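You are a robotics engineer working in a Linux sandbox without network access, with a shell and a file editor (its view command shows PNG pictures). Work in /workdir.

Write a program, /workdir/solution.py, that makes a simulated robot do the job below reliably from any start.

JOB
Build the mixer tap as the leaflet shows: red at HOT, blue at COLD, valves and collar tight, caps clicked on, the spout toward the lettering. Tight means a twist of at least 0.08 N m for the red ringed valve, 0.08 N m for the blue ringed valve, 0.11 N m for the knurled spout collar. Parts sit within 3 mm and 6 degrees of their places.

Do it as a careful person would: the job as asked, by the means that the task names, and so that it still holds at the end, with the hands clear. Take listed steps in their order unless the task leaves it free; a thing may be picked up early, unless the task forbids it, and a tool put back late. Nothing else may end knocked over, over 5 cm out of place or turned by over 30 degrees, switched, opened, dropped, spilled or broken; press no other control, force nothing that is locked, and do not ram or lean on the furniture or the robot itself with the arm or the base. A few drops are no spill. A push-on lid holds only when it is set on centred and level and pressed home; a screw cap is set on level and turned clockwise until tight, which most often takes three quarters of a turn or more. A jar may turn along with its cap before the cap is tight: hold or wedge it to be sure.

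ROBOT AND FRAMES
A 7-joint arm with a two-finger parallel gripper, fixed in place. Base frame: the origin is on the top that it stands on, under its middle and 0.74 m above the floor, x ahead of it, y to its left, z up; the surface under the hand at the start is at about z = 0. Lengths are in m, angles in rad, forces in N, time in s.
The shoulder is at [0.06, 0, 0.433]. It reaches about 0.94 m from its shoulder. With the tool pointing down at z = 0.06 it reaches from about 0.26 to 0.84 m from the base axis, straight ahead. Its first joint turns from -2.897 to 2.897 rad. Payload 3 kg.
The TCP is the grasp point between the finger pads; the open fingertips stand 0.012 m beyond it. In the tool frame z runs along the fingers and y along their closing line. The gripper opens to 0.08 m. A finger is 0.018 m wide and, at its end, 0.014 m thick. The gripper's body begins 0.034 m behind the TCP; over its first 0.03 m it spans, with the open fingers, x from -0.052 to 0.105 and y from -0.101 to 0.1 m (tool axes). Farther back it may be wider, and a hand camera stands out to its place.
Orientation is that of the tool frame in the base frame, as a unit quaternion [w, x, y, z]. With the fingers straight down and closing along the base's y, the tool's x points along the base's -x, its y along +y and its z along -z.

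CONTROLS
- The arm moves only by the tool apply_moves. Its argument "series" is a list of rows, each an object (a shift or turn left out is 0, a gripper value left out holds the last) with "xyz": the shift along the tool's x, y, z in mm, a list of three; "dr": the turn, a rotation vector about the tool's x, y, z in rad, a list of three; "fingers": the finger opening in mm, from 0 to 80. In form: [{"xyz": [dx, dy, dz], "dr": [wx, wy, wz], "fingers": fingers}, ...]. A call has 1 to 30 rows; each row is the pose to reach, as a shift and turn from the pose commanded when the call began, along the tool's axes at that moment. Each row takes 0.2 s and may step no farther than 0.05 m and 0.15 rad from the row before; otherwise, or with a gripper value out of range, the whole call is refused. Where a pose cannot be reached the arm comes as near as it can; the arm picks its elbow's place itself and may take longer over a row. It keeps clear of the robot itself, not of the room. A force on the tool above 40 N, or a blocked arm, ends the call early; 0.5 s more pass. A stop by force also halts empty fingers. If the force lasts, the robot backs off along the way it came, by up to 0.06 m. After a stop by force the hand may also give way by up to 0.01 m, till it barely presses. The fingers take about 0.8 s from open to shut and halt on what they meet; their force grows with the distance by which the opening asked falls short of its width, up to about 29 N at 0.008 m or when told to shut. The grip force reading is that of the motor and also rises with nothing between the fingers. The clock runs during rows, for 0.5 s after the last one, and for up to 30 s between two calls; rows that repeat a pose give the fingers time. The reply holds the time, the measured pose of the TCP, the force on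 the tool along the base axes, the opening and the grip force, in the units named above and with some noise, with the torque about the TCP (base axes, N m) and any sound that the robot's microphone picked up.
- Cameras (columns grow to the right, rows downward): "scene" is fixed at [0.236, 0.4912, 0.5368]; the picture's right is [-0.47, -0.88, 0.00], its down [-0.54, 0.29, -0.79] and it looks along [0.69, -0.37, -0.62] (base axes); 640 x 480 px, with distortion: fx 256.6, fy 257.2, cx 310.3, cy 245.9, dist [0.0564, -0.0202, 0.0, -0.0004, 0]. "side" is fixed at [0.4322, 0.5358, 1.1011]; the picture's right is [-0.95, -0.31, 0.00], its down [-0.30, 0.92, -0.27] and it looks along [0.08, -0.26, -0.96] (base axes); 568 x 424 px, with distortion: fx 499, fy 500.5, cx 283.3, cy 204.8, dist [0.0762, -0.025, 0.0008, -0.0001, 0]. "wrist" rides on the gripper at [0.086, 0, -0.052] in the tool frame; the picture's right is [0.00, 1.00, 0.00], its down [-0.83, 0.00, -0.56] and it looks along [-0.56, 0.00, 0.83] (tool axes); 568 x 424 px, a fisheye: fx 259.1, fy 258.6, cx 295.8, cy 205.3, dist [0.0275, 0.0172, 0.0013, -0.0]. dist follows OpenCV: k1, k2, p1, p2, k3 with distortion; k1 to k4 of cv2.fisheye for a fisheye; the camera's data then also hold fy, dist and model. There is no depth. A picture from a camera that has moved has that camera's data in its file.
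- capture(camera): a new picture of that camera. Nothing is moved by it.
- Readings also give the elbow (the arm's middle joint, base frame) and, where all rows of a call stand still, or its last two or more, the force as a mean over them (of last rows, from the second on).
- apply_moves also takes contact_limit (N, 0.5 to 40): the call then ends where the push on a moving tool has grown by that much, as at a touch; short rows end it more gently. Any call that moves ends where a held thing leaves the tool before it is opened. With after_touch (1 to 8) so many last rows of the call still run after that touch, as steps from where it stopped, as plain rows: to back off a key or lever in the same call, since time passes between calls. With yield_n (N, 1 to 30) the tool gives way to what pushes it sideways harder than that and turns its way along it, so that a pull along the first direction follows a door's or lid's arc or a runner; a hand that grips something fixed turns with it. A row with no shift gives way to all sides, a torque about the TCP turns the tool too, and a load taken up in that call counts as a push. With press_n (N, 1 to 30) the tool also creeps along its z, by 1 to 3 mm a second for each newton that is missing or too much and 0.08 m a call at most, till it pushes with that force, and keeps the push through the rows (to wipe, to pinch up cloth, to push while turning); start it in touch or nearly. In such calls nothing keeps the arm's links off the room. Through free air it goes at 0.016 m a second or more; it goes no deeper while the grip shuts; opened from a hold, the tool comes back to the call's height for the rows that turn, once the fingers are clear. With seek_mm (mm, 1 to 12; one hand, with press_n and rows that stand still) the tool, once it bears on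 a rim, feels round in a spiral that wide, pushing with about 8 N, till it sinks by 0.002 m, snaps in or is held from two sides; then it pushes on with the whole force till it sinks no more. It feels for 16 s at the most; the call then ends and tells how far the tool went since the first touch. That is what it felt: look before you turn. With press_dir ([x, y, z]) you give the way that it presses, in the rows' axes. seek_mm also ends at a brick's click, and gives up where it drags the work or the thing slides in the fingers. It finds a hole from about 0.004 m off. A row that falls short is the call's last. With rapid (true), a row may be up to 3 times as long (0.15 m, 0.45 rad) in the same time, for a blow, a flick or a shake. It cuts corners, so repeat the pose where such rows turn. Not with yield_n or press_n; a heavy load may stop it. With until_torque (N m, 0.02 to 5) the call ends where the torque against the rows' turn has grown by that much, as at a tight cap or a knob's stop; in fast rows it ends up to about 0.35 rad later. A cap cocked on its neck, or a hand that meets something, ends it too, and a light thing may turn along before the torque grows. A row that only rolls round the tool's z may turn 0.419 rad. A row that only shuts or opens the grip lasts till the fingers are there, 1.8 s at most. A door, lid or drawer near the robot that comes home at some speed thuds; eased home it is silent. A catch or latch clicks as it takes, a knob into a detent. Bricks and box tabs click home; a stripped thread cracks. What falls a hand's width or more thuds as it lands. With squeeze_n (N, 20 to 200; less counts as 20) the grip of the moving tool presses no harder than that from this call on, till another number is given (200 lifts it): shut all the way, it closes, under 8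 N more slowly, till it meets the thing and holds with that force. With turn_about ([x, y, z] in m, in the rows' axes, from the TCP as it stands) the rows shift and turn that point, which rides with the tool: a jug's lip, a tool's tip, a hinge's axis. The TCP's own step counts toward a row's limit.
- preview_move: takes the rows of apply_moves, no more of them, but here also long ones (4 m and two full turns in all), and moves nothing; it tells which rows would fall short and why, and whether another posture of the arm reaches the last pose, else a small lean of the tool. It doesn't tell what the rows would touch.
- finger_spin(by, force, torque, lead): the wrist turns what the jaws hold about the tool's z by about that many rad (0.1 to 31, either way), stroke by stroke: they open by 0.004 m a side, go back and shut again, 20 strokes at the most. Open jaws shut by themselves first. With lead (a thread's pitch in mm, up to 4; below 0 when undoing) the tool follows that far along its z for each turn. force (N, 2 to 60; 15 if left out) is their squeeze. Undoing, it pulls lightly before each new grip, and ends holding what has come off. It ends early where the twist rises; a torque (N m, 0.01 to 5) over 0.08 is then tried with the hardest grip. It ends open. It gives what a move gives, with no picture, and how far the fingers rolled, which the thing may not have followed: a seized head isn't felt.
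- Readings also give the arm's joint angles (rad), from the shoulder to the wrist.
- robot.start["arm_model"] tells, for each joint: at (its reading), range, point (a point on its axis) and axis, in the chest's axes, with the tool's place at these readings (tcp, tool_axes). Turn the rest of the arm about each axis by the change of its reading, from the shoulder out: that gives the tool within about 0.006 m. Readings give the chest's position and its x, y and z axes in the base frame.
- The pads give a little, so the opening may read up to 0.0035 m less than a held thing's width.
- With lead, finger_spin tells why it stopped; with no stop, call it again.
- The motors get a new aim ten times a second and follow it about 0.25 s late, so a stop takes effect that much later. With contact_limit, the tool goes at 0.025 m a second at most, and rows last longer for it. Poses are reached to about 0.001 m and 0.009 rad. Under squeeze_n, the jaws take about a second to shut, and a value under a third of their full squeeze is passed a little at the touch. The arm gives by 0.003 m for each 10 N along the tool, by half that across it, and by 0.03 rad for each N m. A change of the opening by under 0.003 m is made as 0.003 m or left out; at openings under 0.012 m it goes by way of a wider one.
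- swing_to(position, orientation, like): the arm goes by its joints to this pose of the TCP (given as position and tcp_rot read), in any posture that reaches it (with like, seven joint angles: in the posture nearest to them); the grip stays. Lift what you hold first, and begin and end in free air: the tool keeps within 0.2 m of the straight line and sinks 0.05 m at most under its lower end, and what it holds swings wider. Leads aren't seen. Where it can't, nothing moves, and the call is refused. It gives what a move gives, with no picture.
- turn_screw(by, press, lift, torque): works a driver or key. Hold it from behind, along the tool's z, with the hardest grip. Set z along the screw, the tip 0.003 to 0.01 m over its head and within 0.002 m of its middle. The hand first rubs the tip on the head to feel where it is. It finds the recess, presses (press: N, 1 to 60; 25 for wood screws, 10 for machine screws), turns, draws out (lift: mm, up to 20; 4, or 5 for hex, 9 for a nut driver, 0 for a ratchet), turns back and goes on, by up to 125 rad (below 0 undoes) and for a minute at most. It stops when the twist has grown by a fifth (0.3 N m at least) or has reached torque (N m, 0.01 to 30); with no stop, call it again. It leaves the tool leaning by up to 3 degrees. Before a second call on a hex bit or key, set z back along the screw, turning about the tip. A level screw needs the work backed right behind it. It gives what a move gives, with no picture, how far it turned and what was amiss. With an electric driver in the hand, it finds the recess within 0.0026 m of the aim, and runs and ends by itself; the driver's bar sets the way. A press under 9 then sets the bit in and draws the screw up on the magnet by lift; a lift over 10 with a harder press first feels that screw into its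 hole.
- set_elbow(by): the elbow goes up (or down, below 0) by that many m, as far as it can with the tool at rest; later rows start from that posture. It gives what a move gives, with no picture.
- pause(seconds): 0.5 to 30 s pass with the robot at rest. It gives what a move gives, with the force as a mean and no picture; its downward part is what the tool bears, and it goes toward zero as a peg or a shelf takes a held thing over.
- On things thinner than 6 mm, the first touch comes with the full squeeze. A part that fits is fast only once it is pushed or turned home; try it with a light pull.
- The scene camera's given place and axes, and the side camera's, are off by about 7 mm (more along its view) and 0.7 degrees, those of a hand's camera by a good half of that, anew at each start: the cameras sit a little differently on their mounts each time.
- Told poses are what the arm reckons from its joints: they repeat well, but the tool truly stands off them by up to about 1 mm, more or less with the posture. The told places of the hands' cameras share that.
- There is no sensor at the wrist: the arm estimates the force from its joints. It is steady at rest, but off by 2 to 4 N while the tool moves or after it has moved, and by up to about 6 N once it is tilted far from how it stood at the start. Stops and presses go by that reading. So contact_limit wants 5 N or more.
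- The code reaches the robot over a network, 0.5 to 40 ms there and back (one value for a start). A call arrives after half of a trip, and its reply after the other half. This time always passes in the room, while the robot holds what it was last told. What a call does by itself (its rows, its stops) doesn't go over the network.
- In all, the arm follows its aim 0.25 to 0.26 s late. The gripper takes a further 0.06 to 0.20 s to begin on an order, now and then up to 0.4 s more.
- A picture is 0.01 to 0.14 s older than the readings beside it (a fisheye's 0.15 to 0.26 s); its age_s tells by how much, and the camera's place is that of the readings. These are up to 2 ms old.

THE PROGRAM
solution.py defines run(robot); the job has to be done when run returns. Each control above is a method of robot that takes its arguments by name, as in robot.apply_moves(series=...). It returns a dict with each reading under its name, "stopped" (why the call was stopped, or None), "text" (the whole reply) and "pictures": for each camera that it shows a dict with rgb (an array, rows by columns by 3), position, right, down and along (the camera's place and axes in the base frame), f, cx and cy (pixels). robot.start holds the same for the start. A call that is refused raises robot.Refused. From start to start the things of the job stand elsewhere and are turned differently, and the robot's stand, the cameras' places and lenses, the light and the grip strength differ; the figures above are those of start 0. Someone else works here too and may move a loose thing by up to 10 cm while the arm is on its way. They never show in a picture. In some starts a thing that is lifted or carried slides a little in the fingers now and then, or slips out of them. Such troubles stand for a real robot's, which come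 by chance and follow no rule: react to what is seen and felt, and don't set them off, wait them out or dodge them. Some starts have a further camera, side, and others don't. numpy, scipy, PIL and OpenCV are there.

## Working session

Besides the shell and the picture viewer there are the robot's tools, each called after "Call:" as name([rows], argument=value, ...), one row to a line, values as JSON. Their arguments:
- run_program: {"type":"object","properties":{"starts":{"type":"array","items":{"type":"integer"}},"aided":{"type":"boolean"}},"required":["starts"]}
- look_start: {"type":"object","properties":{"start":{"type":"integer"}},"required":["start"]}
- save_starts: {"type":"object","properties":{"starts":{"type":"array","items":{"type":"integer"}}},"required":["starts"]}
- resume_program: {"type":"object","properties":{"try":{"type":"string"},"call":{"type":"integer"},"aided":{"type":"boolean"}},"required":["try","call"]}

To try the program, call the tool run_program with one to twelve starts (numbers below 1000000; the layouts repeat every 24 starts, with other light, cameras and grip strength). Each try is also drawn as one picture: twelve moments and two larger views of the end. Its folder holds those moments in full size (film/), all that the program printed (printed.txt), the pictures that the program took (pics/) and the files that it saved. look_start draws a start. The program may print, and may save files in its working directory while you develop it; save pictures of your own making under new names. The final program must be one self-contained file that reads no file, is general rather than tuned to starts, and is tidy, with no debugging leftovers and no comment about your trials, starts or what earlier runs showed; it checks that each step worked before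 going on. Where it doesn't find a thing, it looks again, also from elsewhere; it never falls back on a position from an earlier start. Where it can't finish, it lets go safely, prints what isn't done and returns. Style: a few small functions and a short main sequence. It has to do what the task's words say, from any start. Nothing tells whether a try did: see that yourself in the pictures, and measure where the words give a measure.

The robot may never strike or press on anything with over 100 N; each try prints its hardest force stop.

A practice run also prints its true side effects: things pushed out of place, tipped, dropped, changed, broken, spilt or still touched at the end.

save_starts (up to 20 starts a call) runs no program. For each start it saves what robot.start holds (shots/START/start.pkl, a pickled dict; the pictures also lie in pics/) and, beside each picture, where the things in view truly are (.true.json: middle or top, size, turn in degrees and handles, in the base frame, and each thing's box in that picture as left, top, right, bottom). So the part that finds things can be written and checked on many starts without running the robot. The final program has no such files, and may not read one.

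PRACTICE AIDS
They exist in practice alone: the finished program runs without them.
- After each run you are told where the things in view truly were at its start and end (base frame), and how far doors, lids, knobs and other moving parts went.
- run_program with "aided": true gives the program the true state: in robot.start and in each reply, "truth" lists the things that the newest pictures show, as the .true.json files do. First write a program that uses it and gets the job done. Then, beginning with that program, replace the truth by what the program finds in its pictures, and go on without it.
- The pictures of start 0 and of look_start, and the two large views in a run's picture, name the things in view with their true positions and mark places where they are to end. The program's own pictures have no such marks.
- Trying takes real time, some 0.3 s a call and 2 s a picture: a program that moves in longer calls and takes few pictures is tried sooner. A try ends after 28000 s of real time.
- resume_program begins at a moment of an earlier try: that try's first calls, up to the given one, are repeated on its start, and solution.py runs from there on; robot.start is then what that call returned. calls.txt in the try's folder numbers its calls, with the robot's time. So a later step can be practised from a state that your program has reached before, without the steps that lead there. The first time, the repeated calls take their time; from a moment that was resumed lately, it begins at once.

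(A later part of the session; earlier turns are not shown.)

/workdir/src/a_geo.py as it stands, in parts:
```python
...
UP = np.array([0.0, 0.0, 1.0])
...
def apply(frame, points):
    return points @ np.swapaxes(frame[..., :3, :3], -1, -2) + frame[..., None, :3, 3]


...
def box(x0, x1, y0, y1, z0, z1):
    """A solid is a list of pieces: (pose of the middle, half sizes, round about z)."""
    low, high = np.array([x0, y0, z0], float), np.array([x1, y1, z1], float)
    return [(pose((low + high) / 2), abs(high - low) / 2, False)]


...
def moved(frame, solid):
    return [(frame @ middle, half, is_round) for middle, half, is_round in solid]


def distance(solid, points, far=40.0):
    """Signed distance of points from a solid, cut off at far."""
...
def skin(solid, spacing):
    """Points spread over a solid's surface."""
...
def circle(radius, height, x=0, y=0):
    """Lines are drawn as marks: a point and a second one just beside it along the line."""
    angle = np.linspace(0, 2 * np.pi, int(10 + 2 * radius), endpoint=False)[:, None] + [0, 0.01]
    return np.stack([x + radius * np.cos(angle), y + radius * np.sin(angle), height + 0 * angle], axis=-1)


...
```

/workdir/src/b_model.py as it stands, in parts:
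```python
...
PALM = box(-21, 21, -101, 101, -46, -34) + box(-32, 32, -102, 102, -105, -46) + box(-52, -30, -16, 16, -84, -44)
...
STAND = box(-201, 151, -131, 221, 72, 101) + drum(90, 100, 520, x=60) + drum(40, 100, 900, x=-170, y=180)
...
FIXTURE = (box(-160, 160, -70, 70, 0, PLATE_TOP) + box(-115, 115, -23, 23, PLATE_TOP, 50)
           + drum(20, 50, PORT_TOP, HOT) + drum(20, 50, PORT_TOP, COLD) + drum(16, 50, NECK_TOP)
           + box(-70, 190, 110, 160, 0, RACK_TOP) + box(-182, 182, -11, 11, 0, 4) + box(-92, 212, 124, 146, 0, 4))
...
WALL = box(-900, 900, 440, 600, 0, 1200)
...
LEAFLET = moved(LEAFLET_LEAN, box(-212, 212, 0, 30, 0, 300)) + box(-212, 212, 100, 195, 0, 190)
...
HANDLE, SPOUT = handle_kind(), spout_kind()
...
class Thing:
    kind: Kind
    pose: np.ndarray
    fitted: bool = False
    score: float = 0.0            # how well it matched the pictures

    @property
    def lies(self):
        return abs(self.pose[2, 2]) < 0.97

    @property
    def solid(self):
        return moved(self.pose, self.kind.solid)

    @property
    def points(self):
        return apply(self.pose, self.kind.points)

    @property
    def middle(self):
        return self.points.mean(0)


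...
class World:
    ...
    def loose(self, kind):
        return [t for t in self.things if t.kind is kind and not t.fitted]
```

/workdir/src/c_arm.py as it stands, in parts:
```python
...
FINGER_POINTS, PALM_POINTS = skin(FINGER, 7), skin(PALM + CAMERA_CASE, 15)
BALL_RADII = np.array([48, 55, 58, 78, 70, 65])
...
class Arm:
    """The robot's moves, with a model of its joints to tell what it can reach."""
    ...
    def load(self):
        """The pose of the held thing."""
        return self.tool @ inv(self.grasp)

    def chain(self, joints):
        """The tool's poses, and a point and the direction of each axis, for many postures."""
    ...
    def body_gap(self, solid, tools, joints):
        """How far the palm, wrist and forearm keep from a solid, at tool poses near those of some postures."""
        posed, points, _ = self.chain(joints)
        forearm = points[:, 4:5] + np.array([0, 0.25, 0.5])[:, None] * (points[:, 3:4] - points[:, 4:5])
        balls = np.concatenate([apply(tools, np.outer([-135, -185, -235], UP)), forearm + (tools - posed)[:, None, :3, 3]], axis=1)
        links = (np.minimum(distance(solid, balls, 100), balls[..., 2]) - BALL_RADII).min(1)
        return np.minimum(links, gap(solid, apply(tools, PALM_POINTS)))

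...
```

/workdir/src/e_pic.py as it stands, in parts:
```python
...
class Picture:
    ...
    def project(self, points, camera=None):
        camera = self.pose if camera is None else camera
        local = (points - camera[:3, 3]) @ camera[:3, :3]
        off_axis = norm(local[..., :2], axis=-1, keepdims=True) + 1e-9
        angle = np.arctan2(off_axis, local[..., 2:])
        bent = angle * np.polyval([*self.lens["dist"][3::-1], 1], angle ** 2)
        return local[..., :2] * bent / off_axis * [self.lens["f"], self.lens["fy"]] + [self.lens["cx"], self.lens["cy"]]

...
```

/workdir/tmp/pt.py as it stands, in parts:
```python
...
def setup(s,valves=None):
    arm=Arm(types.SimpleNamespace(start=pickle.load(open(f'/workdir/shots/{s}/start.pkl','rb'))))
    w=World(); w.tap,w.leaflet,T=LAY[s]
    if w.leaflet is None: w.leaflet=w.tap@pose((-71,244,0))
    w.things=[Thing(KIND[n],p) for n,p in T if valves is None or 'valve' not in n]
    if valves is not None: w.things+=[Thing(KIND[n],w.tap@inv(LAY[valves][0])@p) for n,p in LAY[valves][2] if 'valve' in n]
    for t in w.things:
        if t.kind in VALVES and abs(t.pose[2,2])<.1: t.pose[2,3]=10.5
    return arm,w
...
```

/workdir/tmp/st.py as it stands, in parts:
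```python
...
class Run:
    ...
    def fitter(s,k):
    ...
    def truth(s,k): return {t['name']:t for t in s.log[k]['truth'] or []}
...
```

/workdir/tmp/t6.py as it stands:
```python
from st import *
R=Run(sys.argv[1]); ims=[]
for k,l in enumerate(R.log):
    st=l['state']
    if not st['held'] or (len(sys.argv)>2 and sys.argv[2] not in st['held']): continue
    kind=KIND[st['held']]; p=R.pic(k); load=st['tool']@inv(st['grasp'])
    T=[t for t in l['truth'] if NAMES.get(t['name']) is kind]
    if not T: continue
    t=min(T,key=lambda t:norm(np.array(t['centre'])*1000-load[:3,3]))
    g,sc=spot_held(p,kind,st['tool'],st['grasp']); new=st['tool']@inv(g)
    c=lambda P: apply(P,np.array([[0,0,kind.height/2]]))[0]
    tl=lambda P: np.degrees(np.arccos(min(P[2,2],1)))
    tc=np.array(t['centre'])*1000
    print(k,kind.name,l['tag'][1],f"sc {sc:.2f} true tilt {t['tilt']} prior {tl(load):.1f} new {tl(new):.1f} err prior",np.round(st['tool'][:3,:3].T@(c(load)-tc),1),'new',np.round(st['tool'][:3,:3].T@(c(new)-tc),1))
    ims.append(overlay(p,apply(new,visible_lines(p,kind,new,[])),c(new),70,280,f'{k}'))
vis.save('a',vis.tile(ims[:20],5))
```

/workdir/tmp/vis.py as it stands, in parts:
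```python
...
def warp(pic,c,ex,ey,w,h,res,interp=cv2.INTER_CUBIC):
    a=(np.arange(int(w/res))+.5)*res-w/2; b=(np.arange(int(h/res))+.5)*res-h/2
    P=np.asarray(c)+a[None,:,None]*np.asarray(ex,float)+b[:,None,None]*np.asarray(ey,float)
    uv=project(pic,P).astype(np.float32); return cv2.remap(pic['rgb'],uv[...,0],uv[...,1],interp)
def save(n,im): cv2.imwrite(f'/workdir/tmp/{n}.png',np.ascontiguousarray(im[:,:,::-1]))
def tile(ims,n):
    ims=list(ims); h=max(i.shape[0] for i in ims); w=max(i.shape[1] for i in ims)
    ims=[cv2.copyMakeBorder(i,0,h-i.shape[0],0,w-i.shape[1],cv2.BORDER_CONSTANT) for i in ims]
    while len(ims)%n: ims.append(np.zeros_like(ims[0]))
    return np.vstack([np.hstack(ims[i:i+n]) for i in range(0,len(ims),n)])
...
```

```bash
cd /workdir; for s in 48 51 52; do echo "--- $s"; sed -n '/== bush/,$p' runs/023_start$s/log.txt | cut -c1-170 | head -70; done; echo; head -30 runs/023_start49/log.txt | cut -c1-150
```

```text
--- 48
DBG == bush 637.8
[73]DBG found bush 0.86 [459. 340.  20.]
DBG plan 0.1 inf
[74]DBG refit bush 0.78 [0.1 0.  0. ]
DBG grip bush 23.9 25 cost 0.1 tilt 1 [ 0.4  0.8  0.2  2.2 -0.5  0.3 -0.5]
[75]DBG hand 0.62 [-1.1  0.9  1.1] [ 0.  -0.2  0. ]
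[76]DBG hand 0.67 [ 0.2 -0.4  0.1] [-0.1  0.3  0. ]
DBG aim [-0.  -0.1 -0.2]
DBG foot [ 0.5  0.2 24.9] tilt 1 [ 0.1  0.6  0.2  2.1 -0.3  0.4 -0.7]
[77]DBG hand 0.7 [-0.9 -0.   0.3] [-0.2 -0.   0. ]
[78]DBG hand 0.68 [ 0.3 -0.1 -0.2] [0.  0.1 0. ]
DBG aim [0.1 0.  0.1]
DBG foot [ 0.1  0.8 -0.4] tilt 1 [ 0.1  0.7  0.2  2.1 -0.3  0.4 -0.7]
[79]DBG hand 0.6 [-9.2  0.   5.6] [ 0.1  0.  -0. ]
[80]DBG aim [ 0.1 -0.1  0. ]
DBG height -1.5 0.72
DBG == collar 681.4
[81][82]DBG found collar 0.64 [ 436. -167.   16.]
DBG plan 0.1 inf
[83]DBG refit collar 0.78 [-0.2 -0.1  0. ]
DBG grip collar 41.4 42 cost 0.1 tilt 0 [-0.4  0.7 -0.   2.5 -0.3 -0.1 -1.8]
[84]DBG hand 0.75 [-0.4 -0.  -0.3] [-0.1 -0.3 -0. ]
[85]DBG hand 0.73 [-0.4  0.2  0. ] [ 0.   0.2 -0. ]
DBG aim [ 0.1 -0.1  0.2]
DBG foot [0.1 0.1 0.6] tilt 0 [-0.   0.7  0.3  2.1 -0.6  0.4 -2.1]
[86]DBG hand 0.74 [0.6 0.4 0.2] [ 0.2  0.  -0. ]
[87]DBG aim [ 0.1 -0.1  0.1]
DBG spin 0.4 14.591 7 None 69.4 [ 0.5  0.7 -0.1  2.1  0.2  0.4  0.7]
DBG spin 0.4 3.316 6 the twist at the wrist rose to the torque asked for 68.5 [ 0.9  0.8 -0.5  2.1  0.7  0.5 -1. ]
[88]DBG aim [-0.2  0.1  0. ]
DBG height 0.0 0.61
DBG == spout 853.2
[89]DBG refit spout 0.56 [-0.8 -2.  -0.9]
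DBG plan 1.3 inf
[90]DBG refit spout 0.54 [-0.3  1.6 -1.6]
DBG grip spout 20.9 21 cost 1.3 tilt 19 [ 0.8  0.4 -0.8  2.5  1.3  0.5  1.2]
[91]DBG hand 0.62 [-0.2 -0.4 -0.1] [ 0.2 -0.2 -0.3]
[92]DBG hand 0.66 [-20.   -0.2  -4.3] [ 0.2 -4.6 -1.3]
[93]DBG hand 0.67 [-4.   1.4 -0.8] [-0.3 -1.4 -0.4]
[94]DBG hand 0.67 [ 0.3 -0.1  0.2] [-0.  -0.1  0.1]
DBG aim [ 0.3  0.4 -0.4]
DBG foot [-0.5 -0.1 23.6] tilt 25 [ 1.2  0.3 -0.8  2.3 -0.5  0.6 -1.4]
DBG seek [-10.1  -1.4 -54.5] None
[95]DBG hand 0.67 [22.1  1.4 15. ] [-0.1  5.  -0.4]
[96]DBG aim [ 0.2  0.3 -0.3]
DBG height -3.0 0.36
The tap is built.
--- 51
DBG == bush 946.5
[101]DBG found bush 0.85 [ 617. -101.   20.]
DBG plan 0.1 inf
[102]DBG refit bush 0.71 [-0.4  0.1  0. ]
DBG grip bush 23.8 25 cost 0.1 tilt 0 [-0.4  0.8  0.1  2.  -0.4  0.3 -2. ]
[103]DBG hand 0.67 [-1.4 -0.3  1.7] [0.1 0.5 0. ]
[104]DBG hand 0.63 [-0.5 -0.4  0.2] [0.2 0.  0. ]
DBG aim [-0.3 -0.3 -0. ]
DBG foot [-0.   0.5 -2.4] tilt 0 [-0.6  0.5  0.   2.4 -0.1  0.2 -1.6]
[105]DBG hand 0.56 [-5.  -0.3  2.2] [ 0.1 -1.2  0. ]
[106]DBG aim [-0.4  0.2 -0.1]
DBG height 0.0 0.73
DBG == collar 981.1
[107]DBG new handle [  39. -106.    9.] 0.28;
DBG found collar 0.55 [ 125. -214.   16.]
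DBG plan 1.3 inf
[108]DBG refit collar 0.56 [-0.1 -0.1  0. ]
DBG grip collar 40.5 42 cost 1.3 tilt 25 [-1.2  0.6 -0.   2.8  0.3  0.2 -0.2]
[109]DBG hand 0.66 [ 0.7  0.7 -0.4] [0.1 0.4 0.1]
[110]DBG hand 0.65 [-0.2 -0.3 -0.4] [-0.1 -0.1 -0. ]
DBG aim [ 0.2 -0.3 -0.2]
DBG foot [0.3 0.4 1. ] tilt 25 [-0.7  0.6  0.1  2.1 -0.1  0.9  0. ]
[111]DBG hand 0.65 [ 0.1 -0.3 -0.3] [-0.2  0.3 -0.1]
[112]DBG aim [-0.1 -0.2  0.2]
DBG spin 0.2 18.012 8 the twist at the wrist rose to the torque asked for 68.5 [-0.2  0.6 -0.3  2.4  0.7  0.3  1. ]
[113]DBG aim [ 0.  -0.4  0.6]
DBG height 0.5 0.7
DBG == spout 1104.7
[114]DBG refit spout 0.54 [ -0.9 -12.3  -1. ]
DBG plan 0.5 inf
[115]DBG refit spout 0.58 [-0.6 -0.2 -0.6]
DBG grip spout 20.9 21 cost 0.5 tilt 2 [-0.4  0.3 -0.6  2.5  0.4  0.5  1.5]
[116]DBG hand 0.66 [-0.1 -0.3 -0.5] [ 0.2 -0.1 -0.2]
[117]DBG hand 0.63 [-2.  -0.1  1.9] [-0.3 -0.1  0.3]
DBG aim [-0.  -0.4 -0.4]
DBG foot [-0.7 -0.3 -1. ] tilt 1 [ 0.5  0.1 -1.   2.6  0.1  0.5 -2.2]
[118]DBG hand 0.61 [-0.4 -0.  -1.1] [-0.  -0.3 -0.2]
[119]DBG aim [ 0.2 -0.1 -0.3]
DBG height 1.5 0.55
The tap is built.
--- 52
DBG == bush 692.9
[79]DBG found bush 0.85 [270. 253.  20.]
DBG plan 0.2 inf
[80]DBG refit bush 0.79 [ 0.  -0.1  0. ]
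DBG grip bush 24.0 25 cost 0.2 tilt 0 [ 0.9  0.6  0.   2.8  0.1 -0.3 -0.3]
[81]DBG hand 0.62 [-0.7 -0.2  0.5] [-0.2 -0.4  0. ]
[82]DBG hand 0.66 [ 0.3  0.1 -0.3] [ 0.  -0.1 -0. ]
DBG aim [ 0.5 -0.4  0.5]
DBG foot [-0.3  0.6 -1.3] tilt 0 [ 0.6  0.7 -0.2  2.   0.3  0.4 -0.8]
[83]DBG hand 0.51 [-0.7  0.2  0.1] [-0.3 -0.6 -0. ]
[84]DBG aim [ 0.2 -0.4  0.6]
DBG height -0.5 0.74
DBG == collar 731.4
[85]DBG found collar 0.53 [825.   2.  16.]
DBG plan 0.3 inf
[86]DBG refit collar 0.7 [ 0.2 -0.2  0. ]
DBG grip collar 40.5 42 cost 0.3 tilt 10 [ 0.   1.3 -0.1  1.   0.3  0.7 -1.3]
[87]DBG hand 0.61 [ 0.1  0.2 -0.1] [ 0.   0.3 -0. ]
[88]DBG hand 0.62 [ 0.2 -1.  -0. ] [-0.  -0.3  0. ]
DBG aim [0.5 0.2 0.3]
DBG foot [0.3 0.  0.2] tilt 10 [ 0.2  0.7  0.1  2.   0.1  0.5 -2.1]
[89]DBG hand 0.61 [ 0.4  0.2 -0.2] [-0.1 -0.1  0. ]
[90]DBG aim [-0.1 -0.3  0.4]
DBG spin 0.6 17.628 7 None 70.0 [ 0.8  0.8 -0.4  2.   0.6  0.5  1.9]
DBG spin 0.6 1.588 3 the twist at the wrist rose to the torque asked for 69.5 [ 0.8  0.8 -0.4  2.   0.6  0.5  1.8]
[91]DBG aim [0.4 0.7 0.8]
DBG height 0.0 0.66
DBG == spout 867.9
[92]DBG refit spout 0.54 [-0.1  1.4  0.3]
DBG plan inf inf
Trying again: there is no room to grip the spout
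DBG == spout 875.7
[93]DBG refit spout 0.55 [0.7 0.4 0.1]
DBG plan inf inf
Trying again: there is no room to grip the spout
DBG == spout 880.9
[94]DBG refit spout 0.54 [ 0.5  0.  -0.1]
DBG plan inf inf
Trying again: there is no room to grip the spout
DBG == spout 886.5
[95]DBG refit spout 0.55 [ 0.1  0.1 -0.1]
DBG plan inf inf
Trying again: there is no room to grip the spout
DBG == spout 891.8
[96]DBG refit spout 0.54 [-0.2 -0.   0. ]
DBG plan inf inf
Trying again: there is no room to grip the spout
DBG == spout 897.2
[97]DBG refit spout 0.55 [ 0.2 -0.   0.2]
DBG plan inf inf
Trying again: there is no room to grip the spout
DBG == spout 902.5
[98]DBG refit spout 0.53 [-0.  -0.2  0.1]
DBG plan inf inf
Trying again: there is no room to grip the spout
DBG == spout 907.9
[99]DBG refit spout 0.54 [0.2 0.1 0.3]
DBG plan inf inf
Trying again: there is no room to grip the spout
Stopped: too many tries. Not done: spout

[0][1][2][3][4][5][6][7][8][9][10][11][12][13][14]DBG new blue cap [572. 479.   8.] 0.73; red cap [268.  80.   8.] 0.73; bush [335.  96.  20.] 0.70; s
DBG == red valve at HOT 98.0
[15]DBG new red valve [409. 423.  25.] 0.31;
DBG found red valve 0.63 [393. 403.  10.]
DBG plan inf inf
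DBG slide plan inf
Trying again: there is no room to grip the red valve
DBG == blue valve at COLD 108.6
[16]DBG gone red valve [412. 426.  27.] 0.12
DBG found blue valve 0.56 [432. 448.  10.]
DBG plan inf inf
DBG slide plan 23.1
[17]DBG refit blue valve 0.55 [-0.  -0.1  0. ]
DBG slid [ -4.3 -11.9   0.2] [ -4.6 -11.1   0. ]
[18]DBG gone blue valve [427. 437.  10.] 0.0
DBG new blue valve [432. 447.  10.] 0.52;
DBG found blue valve 0.0 [427. 437.  10.]
[19]DBG found blue valve 0.56 [431. 447.  10.]
DBG plan inf inf
DBG slide plan 23.8
[20]DBG refit blue valve 0.43 [ 0.5 -0.3  0. ]
DBG slid [12.8  3.1 -1.5] [12.3  2.9  0. ]
[21]DBG gone blue valve [441. 449.  10.] 0.11
DBG new blue valve [433. 448.  10.] 0.58;
DBG found blue valve 0.11 [441. 449.  10.]
[22]DBG found blue valve 0.61 [433. 448.  10.]
DBG plan inf inf
DBG slide plan 22.8
[23]DBG refit blue valve 0.46 [-0.2 -0.3  0. ]
DBG slid [ -4.3 -12.    0. ] [ -4.6 -11.1   0. ]
```

View /workdir/runs/023_start48/film.png

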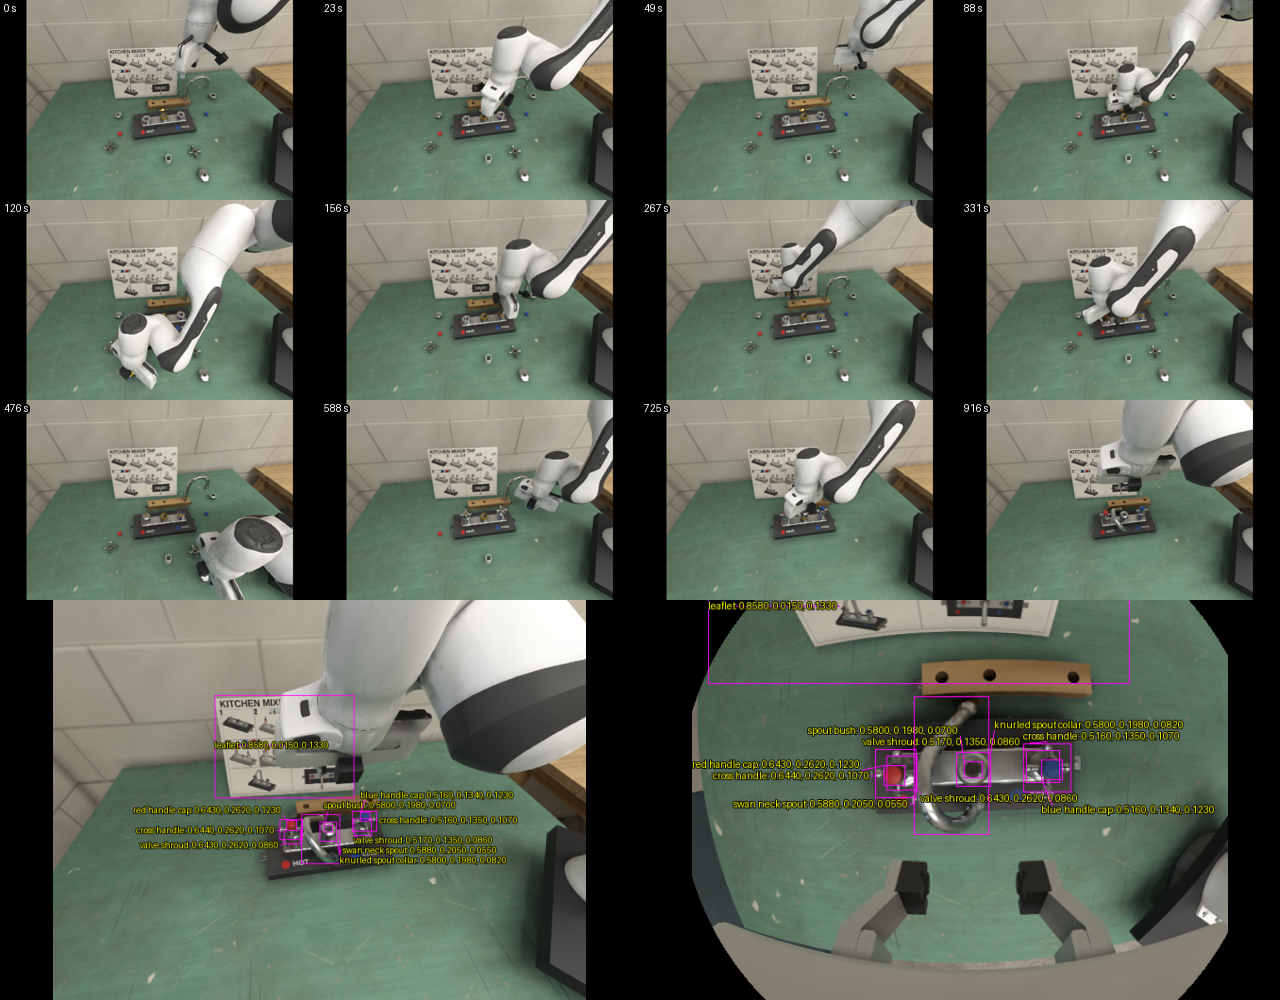

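```bash
cd /workdir && grep -n "event\|Trying\|==\|short" runs/023_start51/log.txt | cut -c1-230 | head -60; cd tmp; python3 t6.py 023_start48 spout
```

```text
2:DBG == blue valve at COLD 66.0
18:DBG event apply_moves call 73 127.3 None stopped in row 1: the force on the tool passed its limit at 46 N (the readings are from af [ 364. -272.  109.]
19:DBG event apply_moves call 75 129.0 None stopped in row 1: the force on the tool passed its limit at 42 N (the readings are from af [ 365. -268.  108.]
20:DBG event apply_moves call 77 130.7 None stopped in row 1: the force on the tool passed its limit at 40 N (the readings are from af [ 364. -270.  108.]
21:DBG event apply_moves call 79 132.4 None stopped in row 1: the force on the tool passed its limit at 40 N (the readings are from af [ 365. -270.  108.]
26:DBG event apply_moves call 88 139.2 None stopped in row 1: the force on the tool passed its limit at 44 N (the readings are from af [ 364. -271.  110.]
27:DBG event apply_moves call 90 140.9 None stopped in row 1: the force on the tool passed its limit at 43 N (the readings are from af [ 365. -270.  109.]
28:DBG event apply_moves call 92 142.7 None stopped in row 1: the force on the tool passed its limit at 43 N (the readings are from af [ 365. -271.  110.]
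29:DBG event apply_moves call 94 144.4 None stopped in row 1: the force on the tool passed its limit at 42 N (the readings are from af [ 365. -271.  108.]
33:DBG travel short 0 clock: 158.6
43:DBG travel short 1 clock: 168.5
53:DBG travel short 2 clock: 178.4
63:Trying again: the arm did not get where it was sent
65:DBG == red valve at HOT 198.5
96:DBG == blue valve at COLD 380.0
104:DBG event apply_moves call 214 413.6 None stopped in row 1: the force on the tool passed its limit at 41 N (the readings are from af [ 365. -270.  110.]
105:DBG event apply_moves call 216 415.3 None stopped in row 1: the force on the tool passed its limit at 44 N (the readings are from af [ 365. -269.  110.]
106:DBG event apply_moves call 218 417.1 None stopped in row 1: the force on the tool passed its limit at 46 N (the readings are from af [ 366. -269.  111.]
107:DBG event apply_moves call 220 418.7 None stopped in row 1: the force on the tool passed its limit at 40 N (the readings are from af [ 366. -268.  110.]
110:DBG travel short 0 clock: 422.6
120:DBG travel short 1 clock: 432.6
130:DBG travel short 2 clock: 442.5
140:Trying again: the arm did not get where it was sent
142:DBG == blue valve at COLD 462.2
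150:DBG event apply_moves call 262 491.1 None stopped in row 1: the force on the tool passed its limit at 43 N (the readings are from af [ 366. -268.  109.]
151:DBG event apply_moves call 264 492.9 None stopped in row 1: the force on the tool passed its limit at 40 N (the readings are from af [ 364. -268.  109.]
152:DBG event apply_moves call 266 494.6 None stopped in row 1: the force on the tool passed its limit at 43 N (the readings are from af [ 363. -268.  107.]
153:DBG event apply_moves call 268 496.5 None stopped in row 1: the force on the tool passed its limit at 40 N (the readings are from af [ 365. -269.  108.]
158:DBG event apply_moves call 277 503.7 None stopped in row 1: the force on the tool passed its limit at 40 N (the readings are from af [ 365. -269.  111.]
159:DBG event apply_moves call 280 506.0 None stopped in row 1: the force on the tool passed its limit at 45 N (the readings are from af [ 364. -268.  111.]
160:DBG event apply_moves call 283 508.4 None stopped in row 1: the force on the tool passed its limit at 44 N (the readings are from af [ 363. -269.  110.]
166:DBG event apply_moves call 293 525.9 None stopped in row 1: the force on the tool passed its limit at 42 N (the readings are from af [ 365. -269.  111.]
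167:DBG event apply_moves call 296 528.2 None stopped in row 1: the force on the tool passed its limit at 40 N (the readings are from af [ 364. -269.  110.]
168:DBG event apply_moves call 299 530.5 None stopped in row 1: the force on the tool passed its limit at 40 N (the readings are from af [ 364. -269.  110.]
174:DBG event apply_moves call 310 555.6 None stopped in row 1: the force on the tool passed its limit at 49 N (the readings are from af [ 364. -270.  111.]
175:DBG event apply_moves call 313 557.8 None stopped in row 1: the force on the tool passed its limit at 42 N (the readings are from af [ 364. -267.  110.]
177:DBG event apply_moves call 317 563.6 None stopped in row 8: it sank and bears again, or is held from two sides; the commanded pose i [ 366. -268.  104.]
182:DBG event apply_moves call 327 570.5 None stopped in row 1: the force on the tool passed its limit at 40 N (the readings are from af [ 364. -271.  108.]
183:DBG event apply_moves call 331 573.4 None stopped in row 1: the force on the tool passed its limit at 45 N (the readings are from af [ 364. -272.  109.]
185:DBG event apply_moves call 333 586.0 None stopped in row 8: it sank and bears again, or is held from two sides; the commanded pose i [ 361. -270.   92.]
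193:DBG == shroud at HOT 682.2
205:DBG == shroud at COLD 724.8
218:DBG == handle at HOT 794.4
230:DBG == handle at COLD 827.5
242:DBG == red cap at HOT 874.6
255:DBG == blue cap at COLD 904.5
268:DBG == bush 946.5
280:DBG == collar 981.1
295:DBG == spout 1104.7
91 spout take sc 0.62 true tilt 1 prior 0.8 new 0.6 err prior [52.3 -0.  19.6] new [52.4 -0.3 19.6]
92 spout insert sc 0.66 true tilt 1 prior 0.1 new 4.7 err prior [51.6 -1.6 19.8] new [39.2 -2.2 18.3]
93 spout insert sc 0.67 true tilt 5 prior 0.3 new 1.5 err prior [39.3 -2.  17.9] new [37.5 -1.3 18.1]
94 spout insert sc 0.67 true tilt 7 prior 0.3 new 0.4 err prior [37.1 -1.3 17.9] new [37.5 -1.4 18.2]
95 spout insert sc 0.67 true tilt 18 prior 2.6 new 7.6 err prior [26.3 -1.3 12.6] new [40.2 -0.4 24.3]
```

View /workdir/runs/023_start49/film.png

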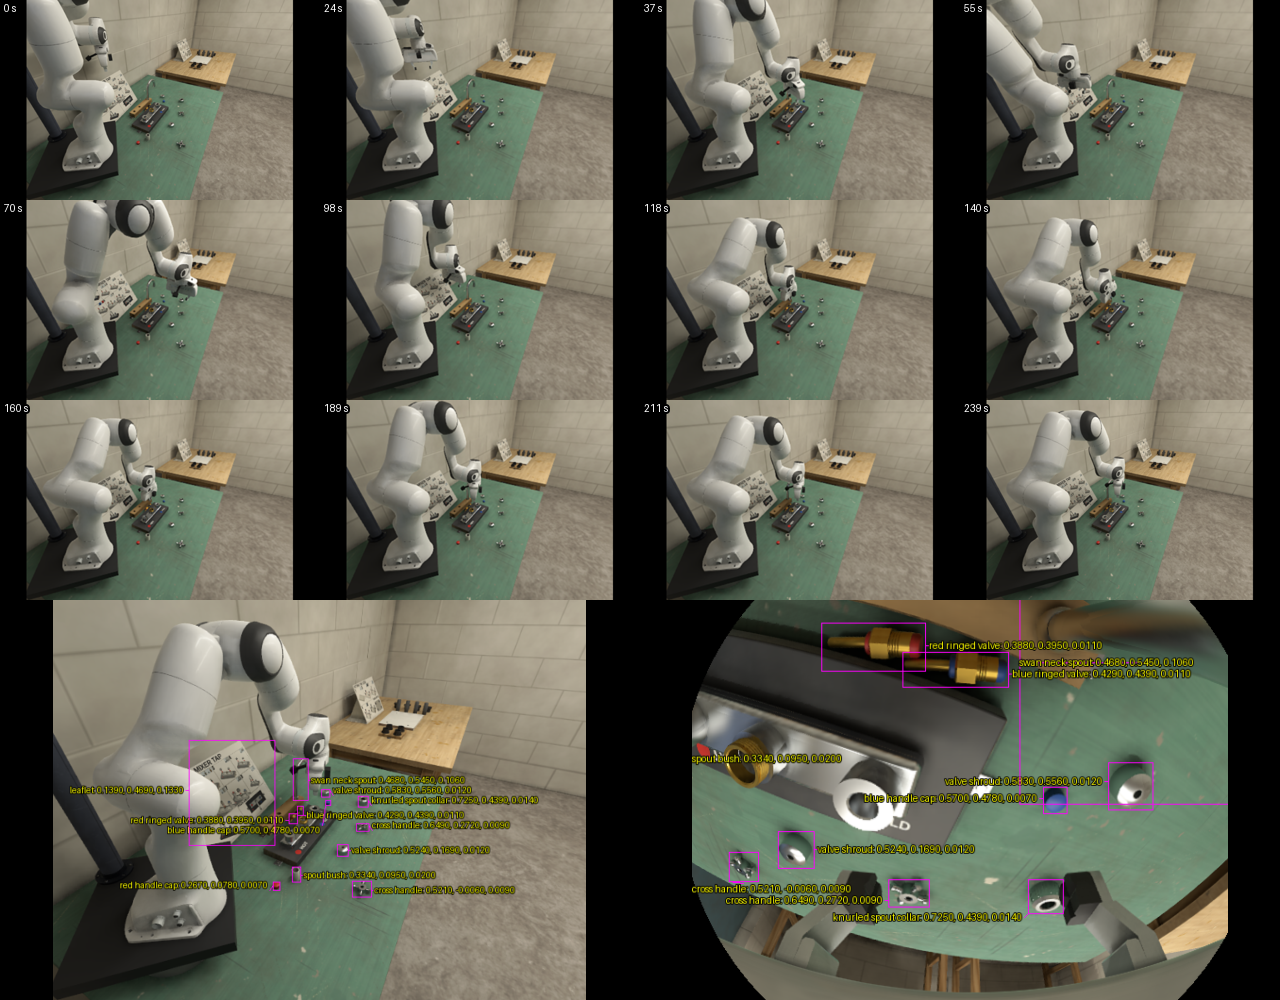

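```bash
cd /workdir && sed -n '2,42p' runs/023_start51/log.txt | cut -c1-200; sed -n '60,105p' runs/023_start51/calls.txt | cut -c1-160; cd tmp; python3 t6.py 023_start51 "blue valve" | head -12
```

```text
DBG == blue valve at COLD 66.0
[11]DBG gone red valve [ 542. -370.   10.] 0.22
DBG new red valve [ 530. -372.   10.] 0.40;
DBG found blue valve 0.61 [ 409. -444.   10.]
DBG plan inf 2.7
[12]DBG refit blue valve 0.55 [ 0.  -0.1  0. ]
DBG grip blue valve 68.2 69 cost 2.7 tilt 15 [-0.9  0.9 -0.1  1.8  0.4  0.7  0.4]
[13]DBG hand 0.71 [-0.8  0.3 -0.1] [-0.   0.  -0.4]
[14]DBG hand 0.65 [-0.1 -0.9 -0.1] [ 0.1  0.1 -0.2]
[15]DBG found blue valve 0.63 [494. -78.  11.]
DBG plan 2.5 0.2
[16]DBG refit blue valve 0.62 [-0.  -1.1  0. ]
DBG grip blue valve 23.0 24 cost 2.5 tilt 25 [ 0.7  0.9 -0.5  2.4  0.3  0.   1.6]
[17]DBG hand 0.63 [2.5 1.2 0.5] [0.1 3.6 0.2]
[18]DBG hand 0.67 [-0.2 -0.3 -0.4] [ 0.1 -1.2  0.1]
DBG aim [ 0.3 -0.7  0.2]
DBG event apply_moves call 73 127.3 None stopped in row 1: the force on the tool passed its limit at 46 N (the readings are from af [ 364. -272.  109.]
DBG event apply_moves call 75 129.0 None stopped in row 1: the force on the tool passed its limit at 42 N (the readings are from af [ 365. -268.  108.]
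DBG event apply_moves call 77 130.7 None stopped in row 1: the force on the tool passed its limit at 40 N (the readings are from af [ 364. -270.  108.]
DBG event apply_moves call 79 132.4 None stopped in row 1: the force on the tool passed its limit at 40 N (the readings are from af [ 365. -270.  108.]
DBG foot [-6.5  3.3 18.4] tilt 61 [-0.6  0.8 -0.4  2.   0.8  1.6  0.1]
[19]DBG hand 0.67 [-0.8  0.1  0.2] [-0.  -0.4 -0.1]
[20]DBG hand 0.66 [-0.8  0.2 -0.2] [-0.1 -0.5 -0.2]
DBG aim [ 0.8 -1.2 -0.2]
DBG event apply_moves call 88 139.2 None stopped in row 1: the force on the tool passed its limit at 44 N (the readings are from af [ 364. -271.  110.]
DBG event apply_moves call 90 140.9 None stopped in row 1: the force on the tool passed its limit at 43 N (the readings are from af [ 365. -270.  109.]
DBG event apply_moves call 92 142.7 None stopped in row 1: the force on the tool passed its limit at 43 N (the readings are from af [ 365. -271.  110.]
DBG event apply_moves call 94 144.4 None stopped in row 1: the force on the tool passed its limit at 42 N (the readings are from af [ 365. -271.  108.]
DBG foot [-5.4  2.9 17.2] tilt 61 [-0.6  0.8 -0.4  2.   0.8  1.6  0.1]
DBG seek [-13.9   3.9  13.9] None
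[21]DBG hand 0.66 [ 1.  -0.2 -0.5] [-0.  -0.6 -0.1]
DBG travel short 0 clock: 158.6
position: [0.3614, -0.269, 0.123]
tcp_rot: [-0.372, 0.604, 0.594, 0.38]
contact_force: [4.2, 11.8, -4.5]
torque: [0.43, -0.05, -0.6]
width: 0.023
grip_force: 41.1
joint angles: [-0.607, 0.799, -0.384, 1.967, 0.749, 1.606, 0.072]
elbow: [0.2719, -0.1849, 0.599]
joints allow a turn about  [-0.61  0.8  -0.38  1.97  0.75  1.61  0.07]
60 109.9 s pause
61 109.9 s capture
62 110.7 s apply_moves
63 113.4 s apply_moves
64 114.7 s apply_moves
65 115.4 s apply_moves
66 116.3 s apply_moves
67 117.3 s pause
68 117.3 s capture
69 124.4 s apply_moves
70 125.4 s pause
71 125.4 s capture
72 126.5 s apply_moves
73 127.3 s apply_moves
74 128.1 s apply_moves
75 129.0 s apply_moves
76 129.7 s apply_moves
77 130.7 s apply_moves
78 131.4 s apply_moves
79 132.4 s apply_moves
80 133.1 s apply_moves
81 134.1 s pause
82 134.1 s capture
83 135.2 s apply_moves
84 136.2 s apply_moves
85 137.2 s pause
86 137.2 s capture
87 138.2 s apply_moves
88 139.2 s apply_moves
89 139.9 s apply_moves
90 140.9 s apply_moves
91 141.6 s apply_moves
92 142.7 s apply_moves
93 143.4 s apply_moves
94 144.4 s apply_moves
95 145.2 s apply_moves
96 155.5 s apply_moves
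97 156.5 s pause
98 156.5 s capture
99 157.6 s apply_moves
100 158.6 s apply_moves
101 160.9 s apply_moves
102 163.4 s swing_to
103 168.5 s apply_moves
104 170.8 s apply_moves
105 173.3 s swing_to
13 blue valve take sc 0.71 true tilt 90 prior 90.3 new 90.2 err prior [0.2 0.3 0.2] new [-0.4  0.7  0.1]
14 blue valve set_aside sc 0.65 true tilt 90 prior 90.0 new 90.1 err prior [-0.4  1.4 -0.7] new [-0.3  0.5 -0.8]
17 blue valve take sc 0.63 true tilt 90 prior 89.8 new 86.2 err prior [-1.  -0.3  0.3] new [ 0.5  1.  -1.1]
18 blue valve insert sc 0.67 true tilt 4 prior 0.4 new 1.6 err prior [ 0.5  1.5 -0.5] new [ 0.6  1.3 -0.2]
19 blue valve insert sc 0.67 true tilt 4 prior 2.0 new 2.3 err prior [ 1.3  1.4 -0.7] new [ 0.5  1.5 -0.3]
20 blue valve insert sc 0.66 true tilt 3 prior 1.4 new 1.7 err prior [-0.2  1.3 -0.2] new [-0.9  1.4 -0.1]
21 blue valve insert sc 0.66 true tilt 2 prior 1.9 new 2.3 err prior [-0.9  1.1  0.4] new [0.4 0.9 0.2]
22 blue valve set_aside sc 0.61 true tilt 90 prior 90.2 new 89.6 err prior [ 0.3  1.6 -0.5] new [-0.6  0.2 -1.1]
40 blue valve take sc 0.64 true tilt 90 prior 90.2 new 89.8 err prior [-1.4 -0.4  1.2] new [ 0.1 -0.6 -0.5]
41 blue valve insert sc 0.66 true tilt 1 prior 0.3 new 1.5 err prior [ 0.5  0.4 -0.6] new [ 0.4  1.6 -0.4]
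42 blue valve insert sc 0.61 true tilt 2 prior 2.6 new 3.0 err prior [-0.   1.  -0.8] new [-0.4  0.9  0. ]
43 blue valve set_aside sc 0.62 true tilt 89 prior 90.3 new 86.1 err prior [-0.5  0.7 -0. ] new [-0.5 -0.7 -1.1]
```

View /workdir/tmp/a.png

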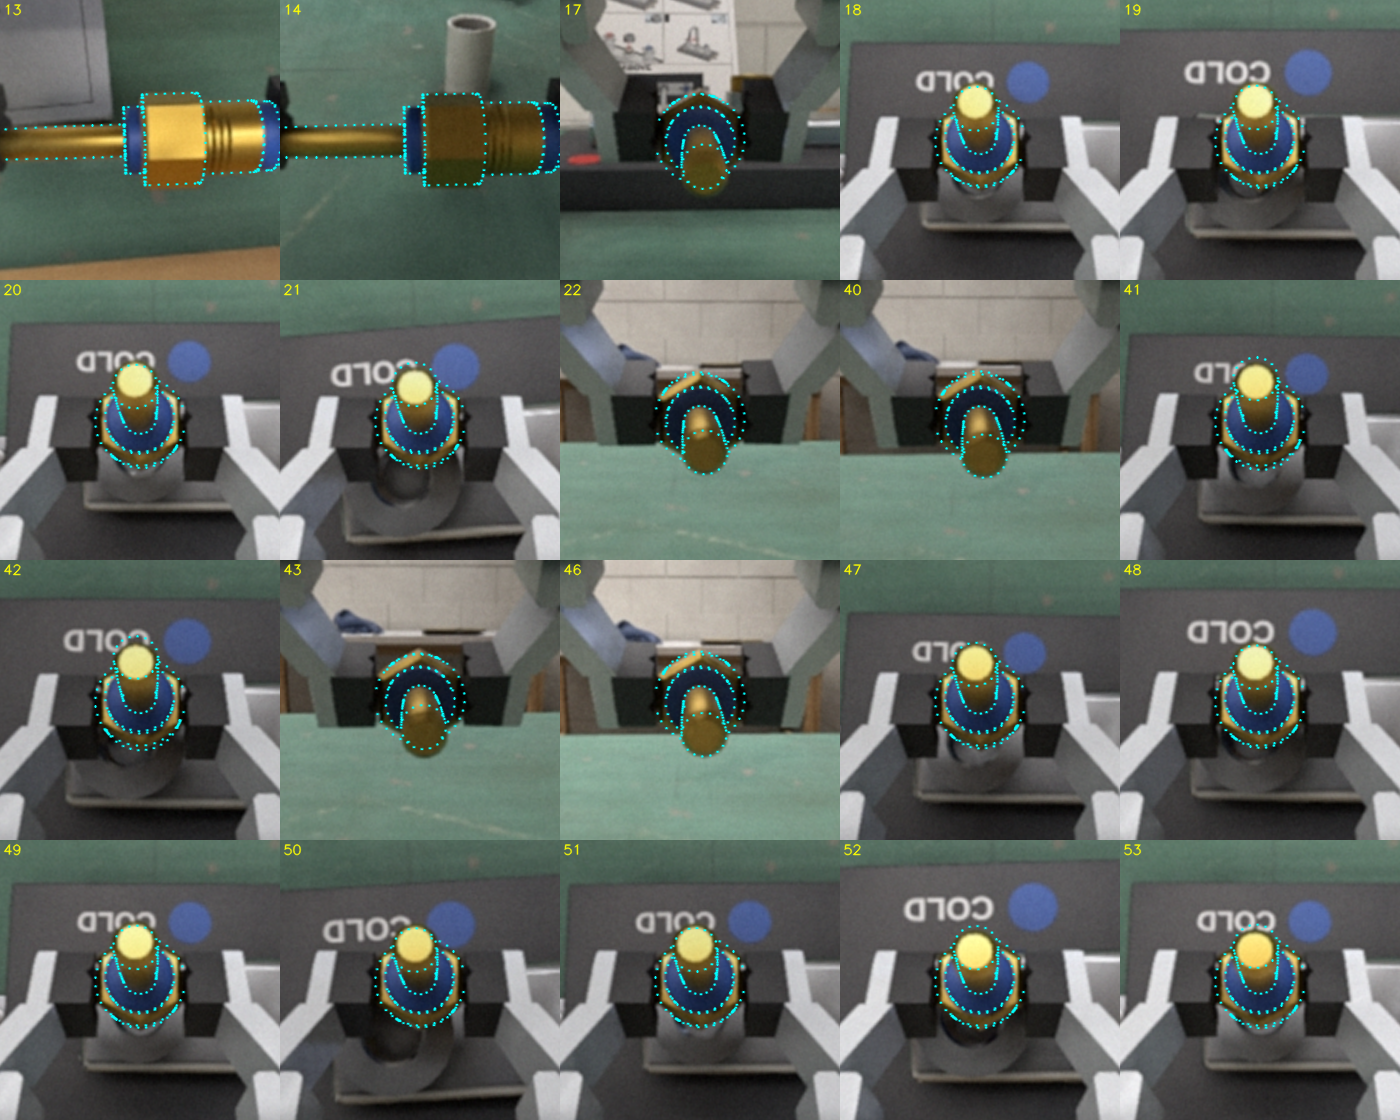

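```bash
cd /workdir/tmp; cat > t5.py <<'EOF'
from st import *
R=Run('023_start51'); F=R.fitter(19); arm=F.arm; w=F.world
print(np.round(inv(w.tap)@arm.tool,2)); print(np.round(inv(w.tap)@w.leaflet,2), LAY if 0 else '')
LAY=pickle.load(open('/workdir/tmp/layouts.pkl','rb')); print(LAY[3][1] is None or np.round(inv(LAY[3][0])@LAY[3][1],2))
for n,s in (('leaflet',moved(w.leaflet,LEAFLET)),('fix',moved(w.tap,FIXTURE)),('wall',moved(w.tap,WALL)),('stand',STAND),('spout',w.loose(SPOUT)[0].solid)):
    print(n,arm.body_gap(s,arm.tool[None],arm.joints[None]))
    d=distance(s,apply(arm.tool,PALM_POINTS),100); print('  ',PALM_POINTS[d.argmin()],d.min())
print(np.round(apply(inv(w.tap),arm.chain(arm.joints[None])[1][0])))
sp=w.loose(SPOUT)[0]; print(np.round(apply(inv(arm.tool),sp.points[sp.points[:,2]>190][::8])))
print(R.truth(19).get('swan neck spout'),R.truth(11).get('swan neck spout'), np.round(sp.middle))
EOF
python3 t5.py; ls ../runs/023_start51/film
```

```text
[[-1.000e-02 -1.000e+00  1.000e-02  8.550e+01]
 [-4.900e-01 -1.000e-02 -8.700e-01  8.800e-01]
 [ 8.700e-01 -2.000e-02 -4.900e-01  1.072e+02]
 [ 0.000e+00  0.000e+00  0.000e+00  1.000e+00]]
[[ 1.0000e+00 -4.0000e-02  0.0000e+00 -1.8293e+02]
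 [ 4.0000e-02  1.0000e+00  0.0000e+00  2.4013e+02]
 [ 0.0000e+00  0.0000e+00  1.0000e+00  0.0000e+00]
 [ 0.0000e+00  0.0000e+00  0.0000e+00  1.0000e+00]] 
[[ 1.0000e+00 -3.0000e-02  0.0000e+00 -1.8365e+02]
 [ 3.0000e-02  1.0000e+00  0.0000e+00  2.3906e+02]
 [ 0.0000e+00  0.0000e+00  1.0000e+00  0.0000e+00]
 [ 0.0000e+00  0.0000e+00  0.0000e+00  1.0000e+00]]
leaflet [22.]
   [ -21. -101.  -46.] 100.0
fix [22.]
   [-21.          86.57142857 -34.        ] 35.026314
wall [22.]
   [ -21. -101.  -46.] 100.0
stand [22.]
   [ -21. -101.  -46.] 100.0
spout [16.41764832]
   [ -32.          -72.85714286 -105.        ] 16.417648
[[ 390. -269.  433.]
 [ 390. -269.  433.]
 [ 194. -146.  647.]
 [ 167.  -91.  592.]
 [  88.  140.  284.]
 [  88.  140.  284.]
 [  84.   89.  155.]]
[[   2.  -99. -164.]
 [   8. -101. -165.]
 [  13.  -97. -152.]
 [   4. -104. -166.]
 [  14. -104. -149.]
 [  13. -101. -163.]
 [  16. -102. -153.]
 [   4. -119. -165.]
 [  13. -119. -149.]
 [  12. -118. -162.]
 [  14. -118. -168.]
 [  21. -117. -161.]
 [   3. -132. -162.]
 [  10. -133. -160.]
 [  11. -133. -169.]
 [  20. -133. -153.]
 [  19. -134. -167.]
 [  22. -134. -157.]
 [  13. -146. -149.]
 [  14. -148. -157.]
 [  10. -159. -166.]
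 [  17. -160. -158.]
 [   6. -162. -158.]
 [   8. -170. -160.]]
{'name': 'swan neck spout', 'centre': [0.233, -0.419, 0.105], 'size': [0.027, 0.136, 0.202], 'yaw': -79.0, 'tilt': 3, 'foot_top_z': [0.0, 0.209]} {'name': 'swan neck spout', 'centre': [0.234, -0.405, 0.106], 'size': [0.027, 0.136, 0.202], 'yaw': -90.0, 'tilt': 1, 'foot_top_z': [0.004, 0.208]} [ 248. -404.  140.]
00_0s.png
01_25s.png
02_76s.png
03_108s.png
04_139s.png
05_213s.png
06_268s.png
07_442s.png
08_549s.png
09_735s.png
10_1010s.png
11_1151s.png
```

View /workdir/runs/023_start51/film.png

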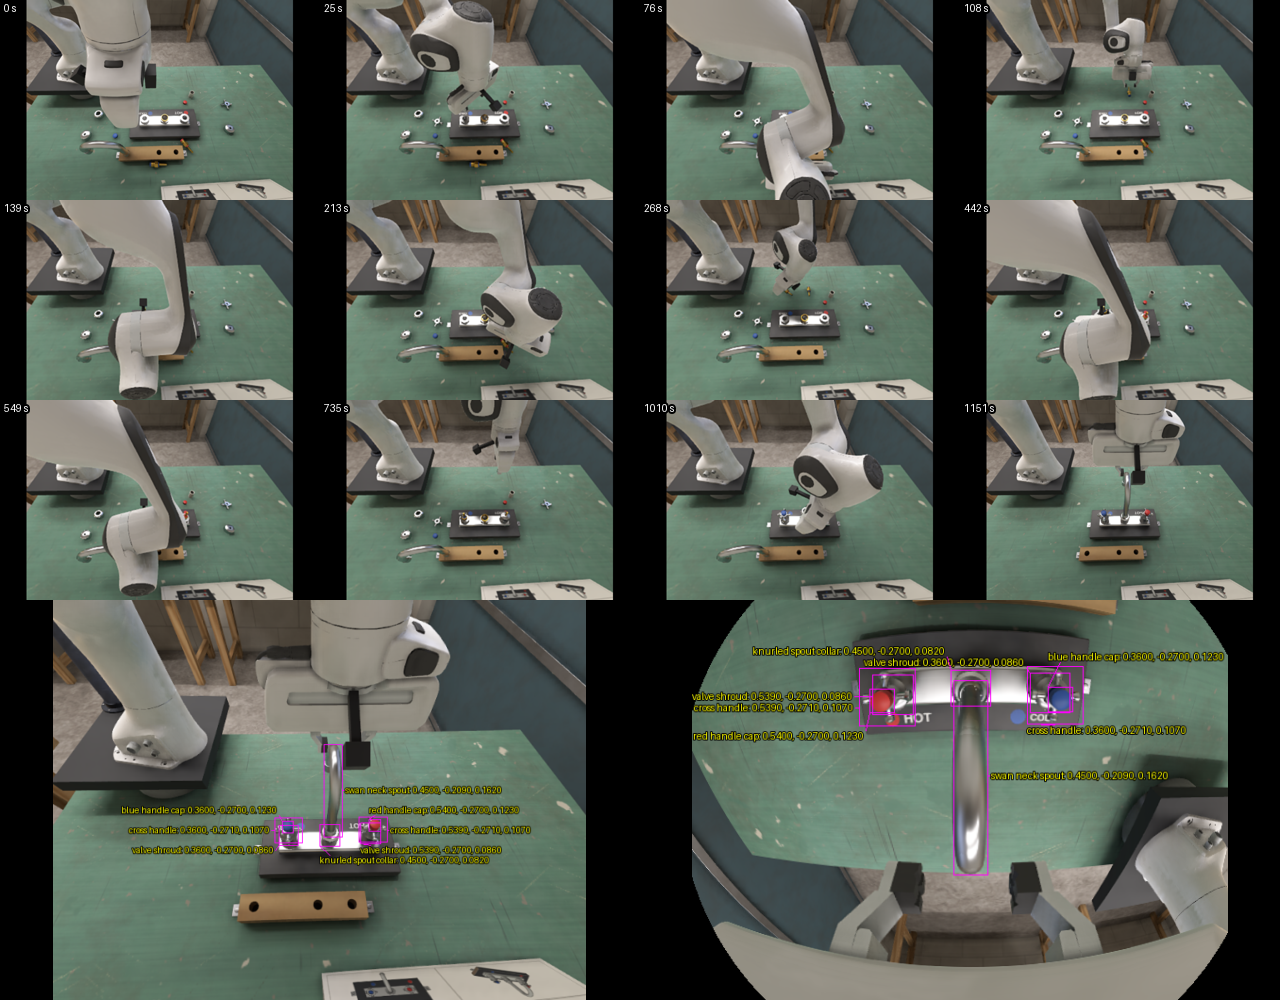

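```bash
cd /workdir/tmp; cat > t9.py <<'EOF'
from st import *
ims=[]
for s in map(int,sys.argv[1:]):
    st=pickle.load(open(f'/workdir/shots/{s}/start.pkl','rb')); arm=Arm(types.SimpleNamespace(start=st))
    for cam,p in st['pictures'].items():
        if cam=='wrist': continue
        p=dict(p); p['dist']=np.array(p['dist']); 
        for k in('position','right','down','along'): p[k]=np.array(p[k])
        p.setdefault('model','pinhole')
        c=apply(arm.tool,np.array([[0,0,-150.]]))[0]; uv=vis.project(p,c/1000)
        H,W=p['rgb'].shape[:2]
        if not(40<uv[0]<W-40 and 10<uv[1]<H-40): continue
        al=c-p['position']*1000; al/=norm(al); ex=np.cross(al,UP); ex/=norm(ex); ey=np.cross(al,ex); size,px=420,420
        im=vis.warp(p,c/1000,ex,ey,size/1000*1.0001,size/1000*1.0001,size/px/1000).copy(); eye=p['position']*1000
        def draw(P,col):
            d=P-eye; q=eye+d*((c-eye)@al/(d@al))[:,None]-c
            for u,v in zip(q@ex,q@ey): cv2.circle(im,(int(u/size*px+px/2),int(v/size*px+px/2)),1,col,-1)
        draw(apply(arm.tool,skin(PALM[-1:] if len(PALM)>3 else box(-30,30,-92,-40,-165,-110),12)),(255,0,0))
        points=arm.chain(arm.joints[None])[1]
        forearm = points[:, 4:5] + np.array([0, 0.25, 0.5])[:, None] * (points[:, 3:4] - points[:, 4:5])
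        balls=np.concatenate([apply(arm.tool[None], np.outer([-135, -185, -235], UP)), forearm],1)[0]
        for b,r in zip(balls,BALL_RADII):
            a=np.linspace(0,6.28,50)[:,None]; draw(b+r*(np.cos(a)*ex+np.sin(a)*ey),(0,255,255))
        cv2.putText(im,f'{s} {cam} {np.round(arm.tool[:3,:3].T@-al,1)}',(3,14),0,.45,(255,255,0),1); ims.append(im)
vis.save('a',vis.tile(ims[:12],4)); print(len(ims))
EOF
python3 t9.py $(seq 0 23)
```

```text
38
```

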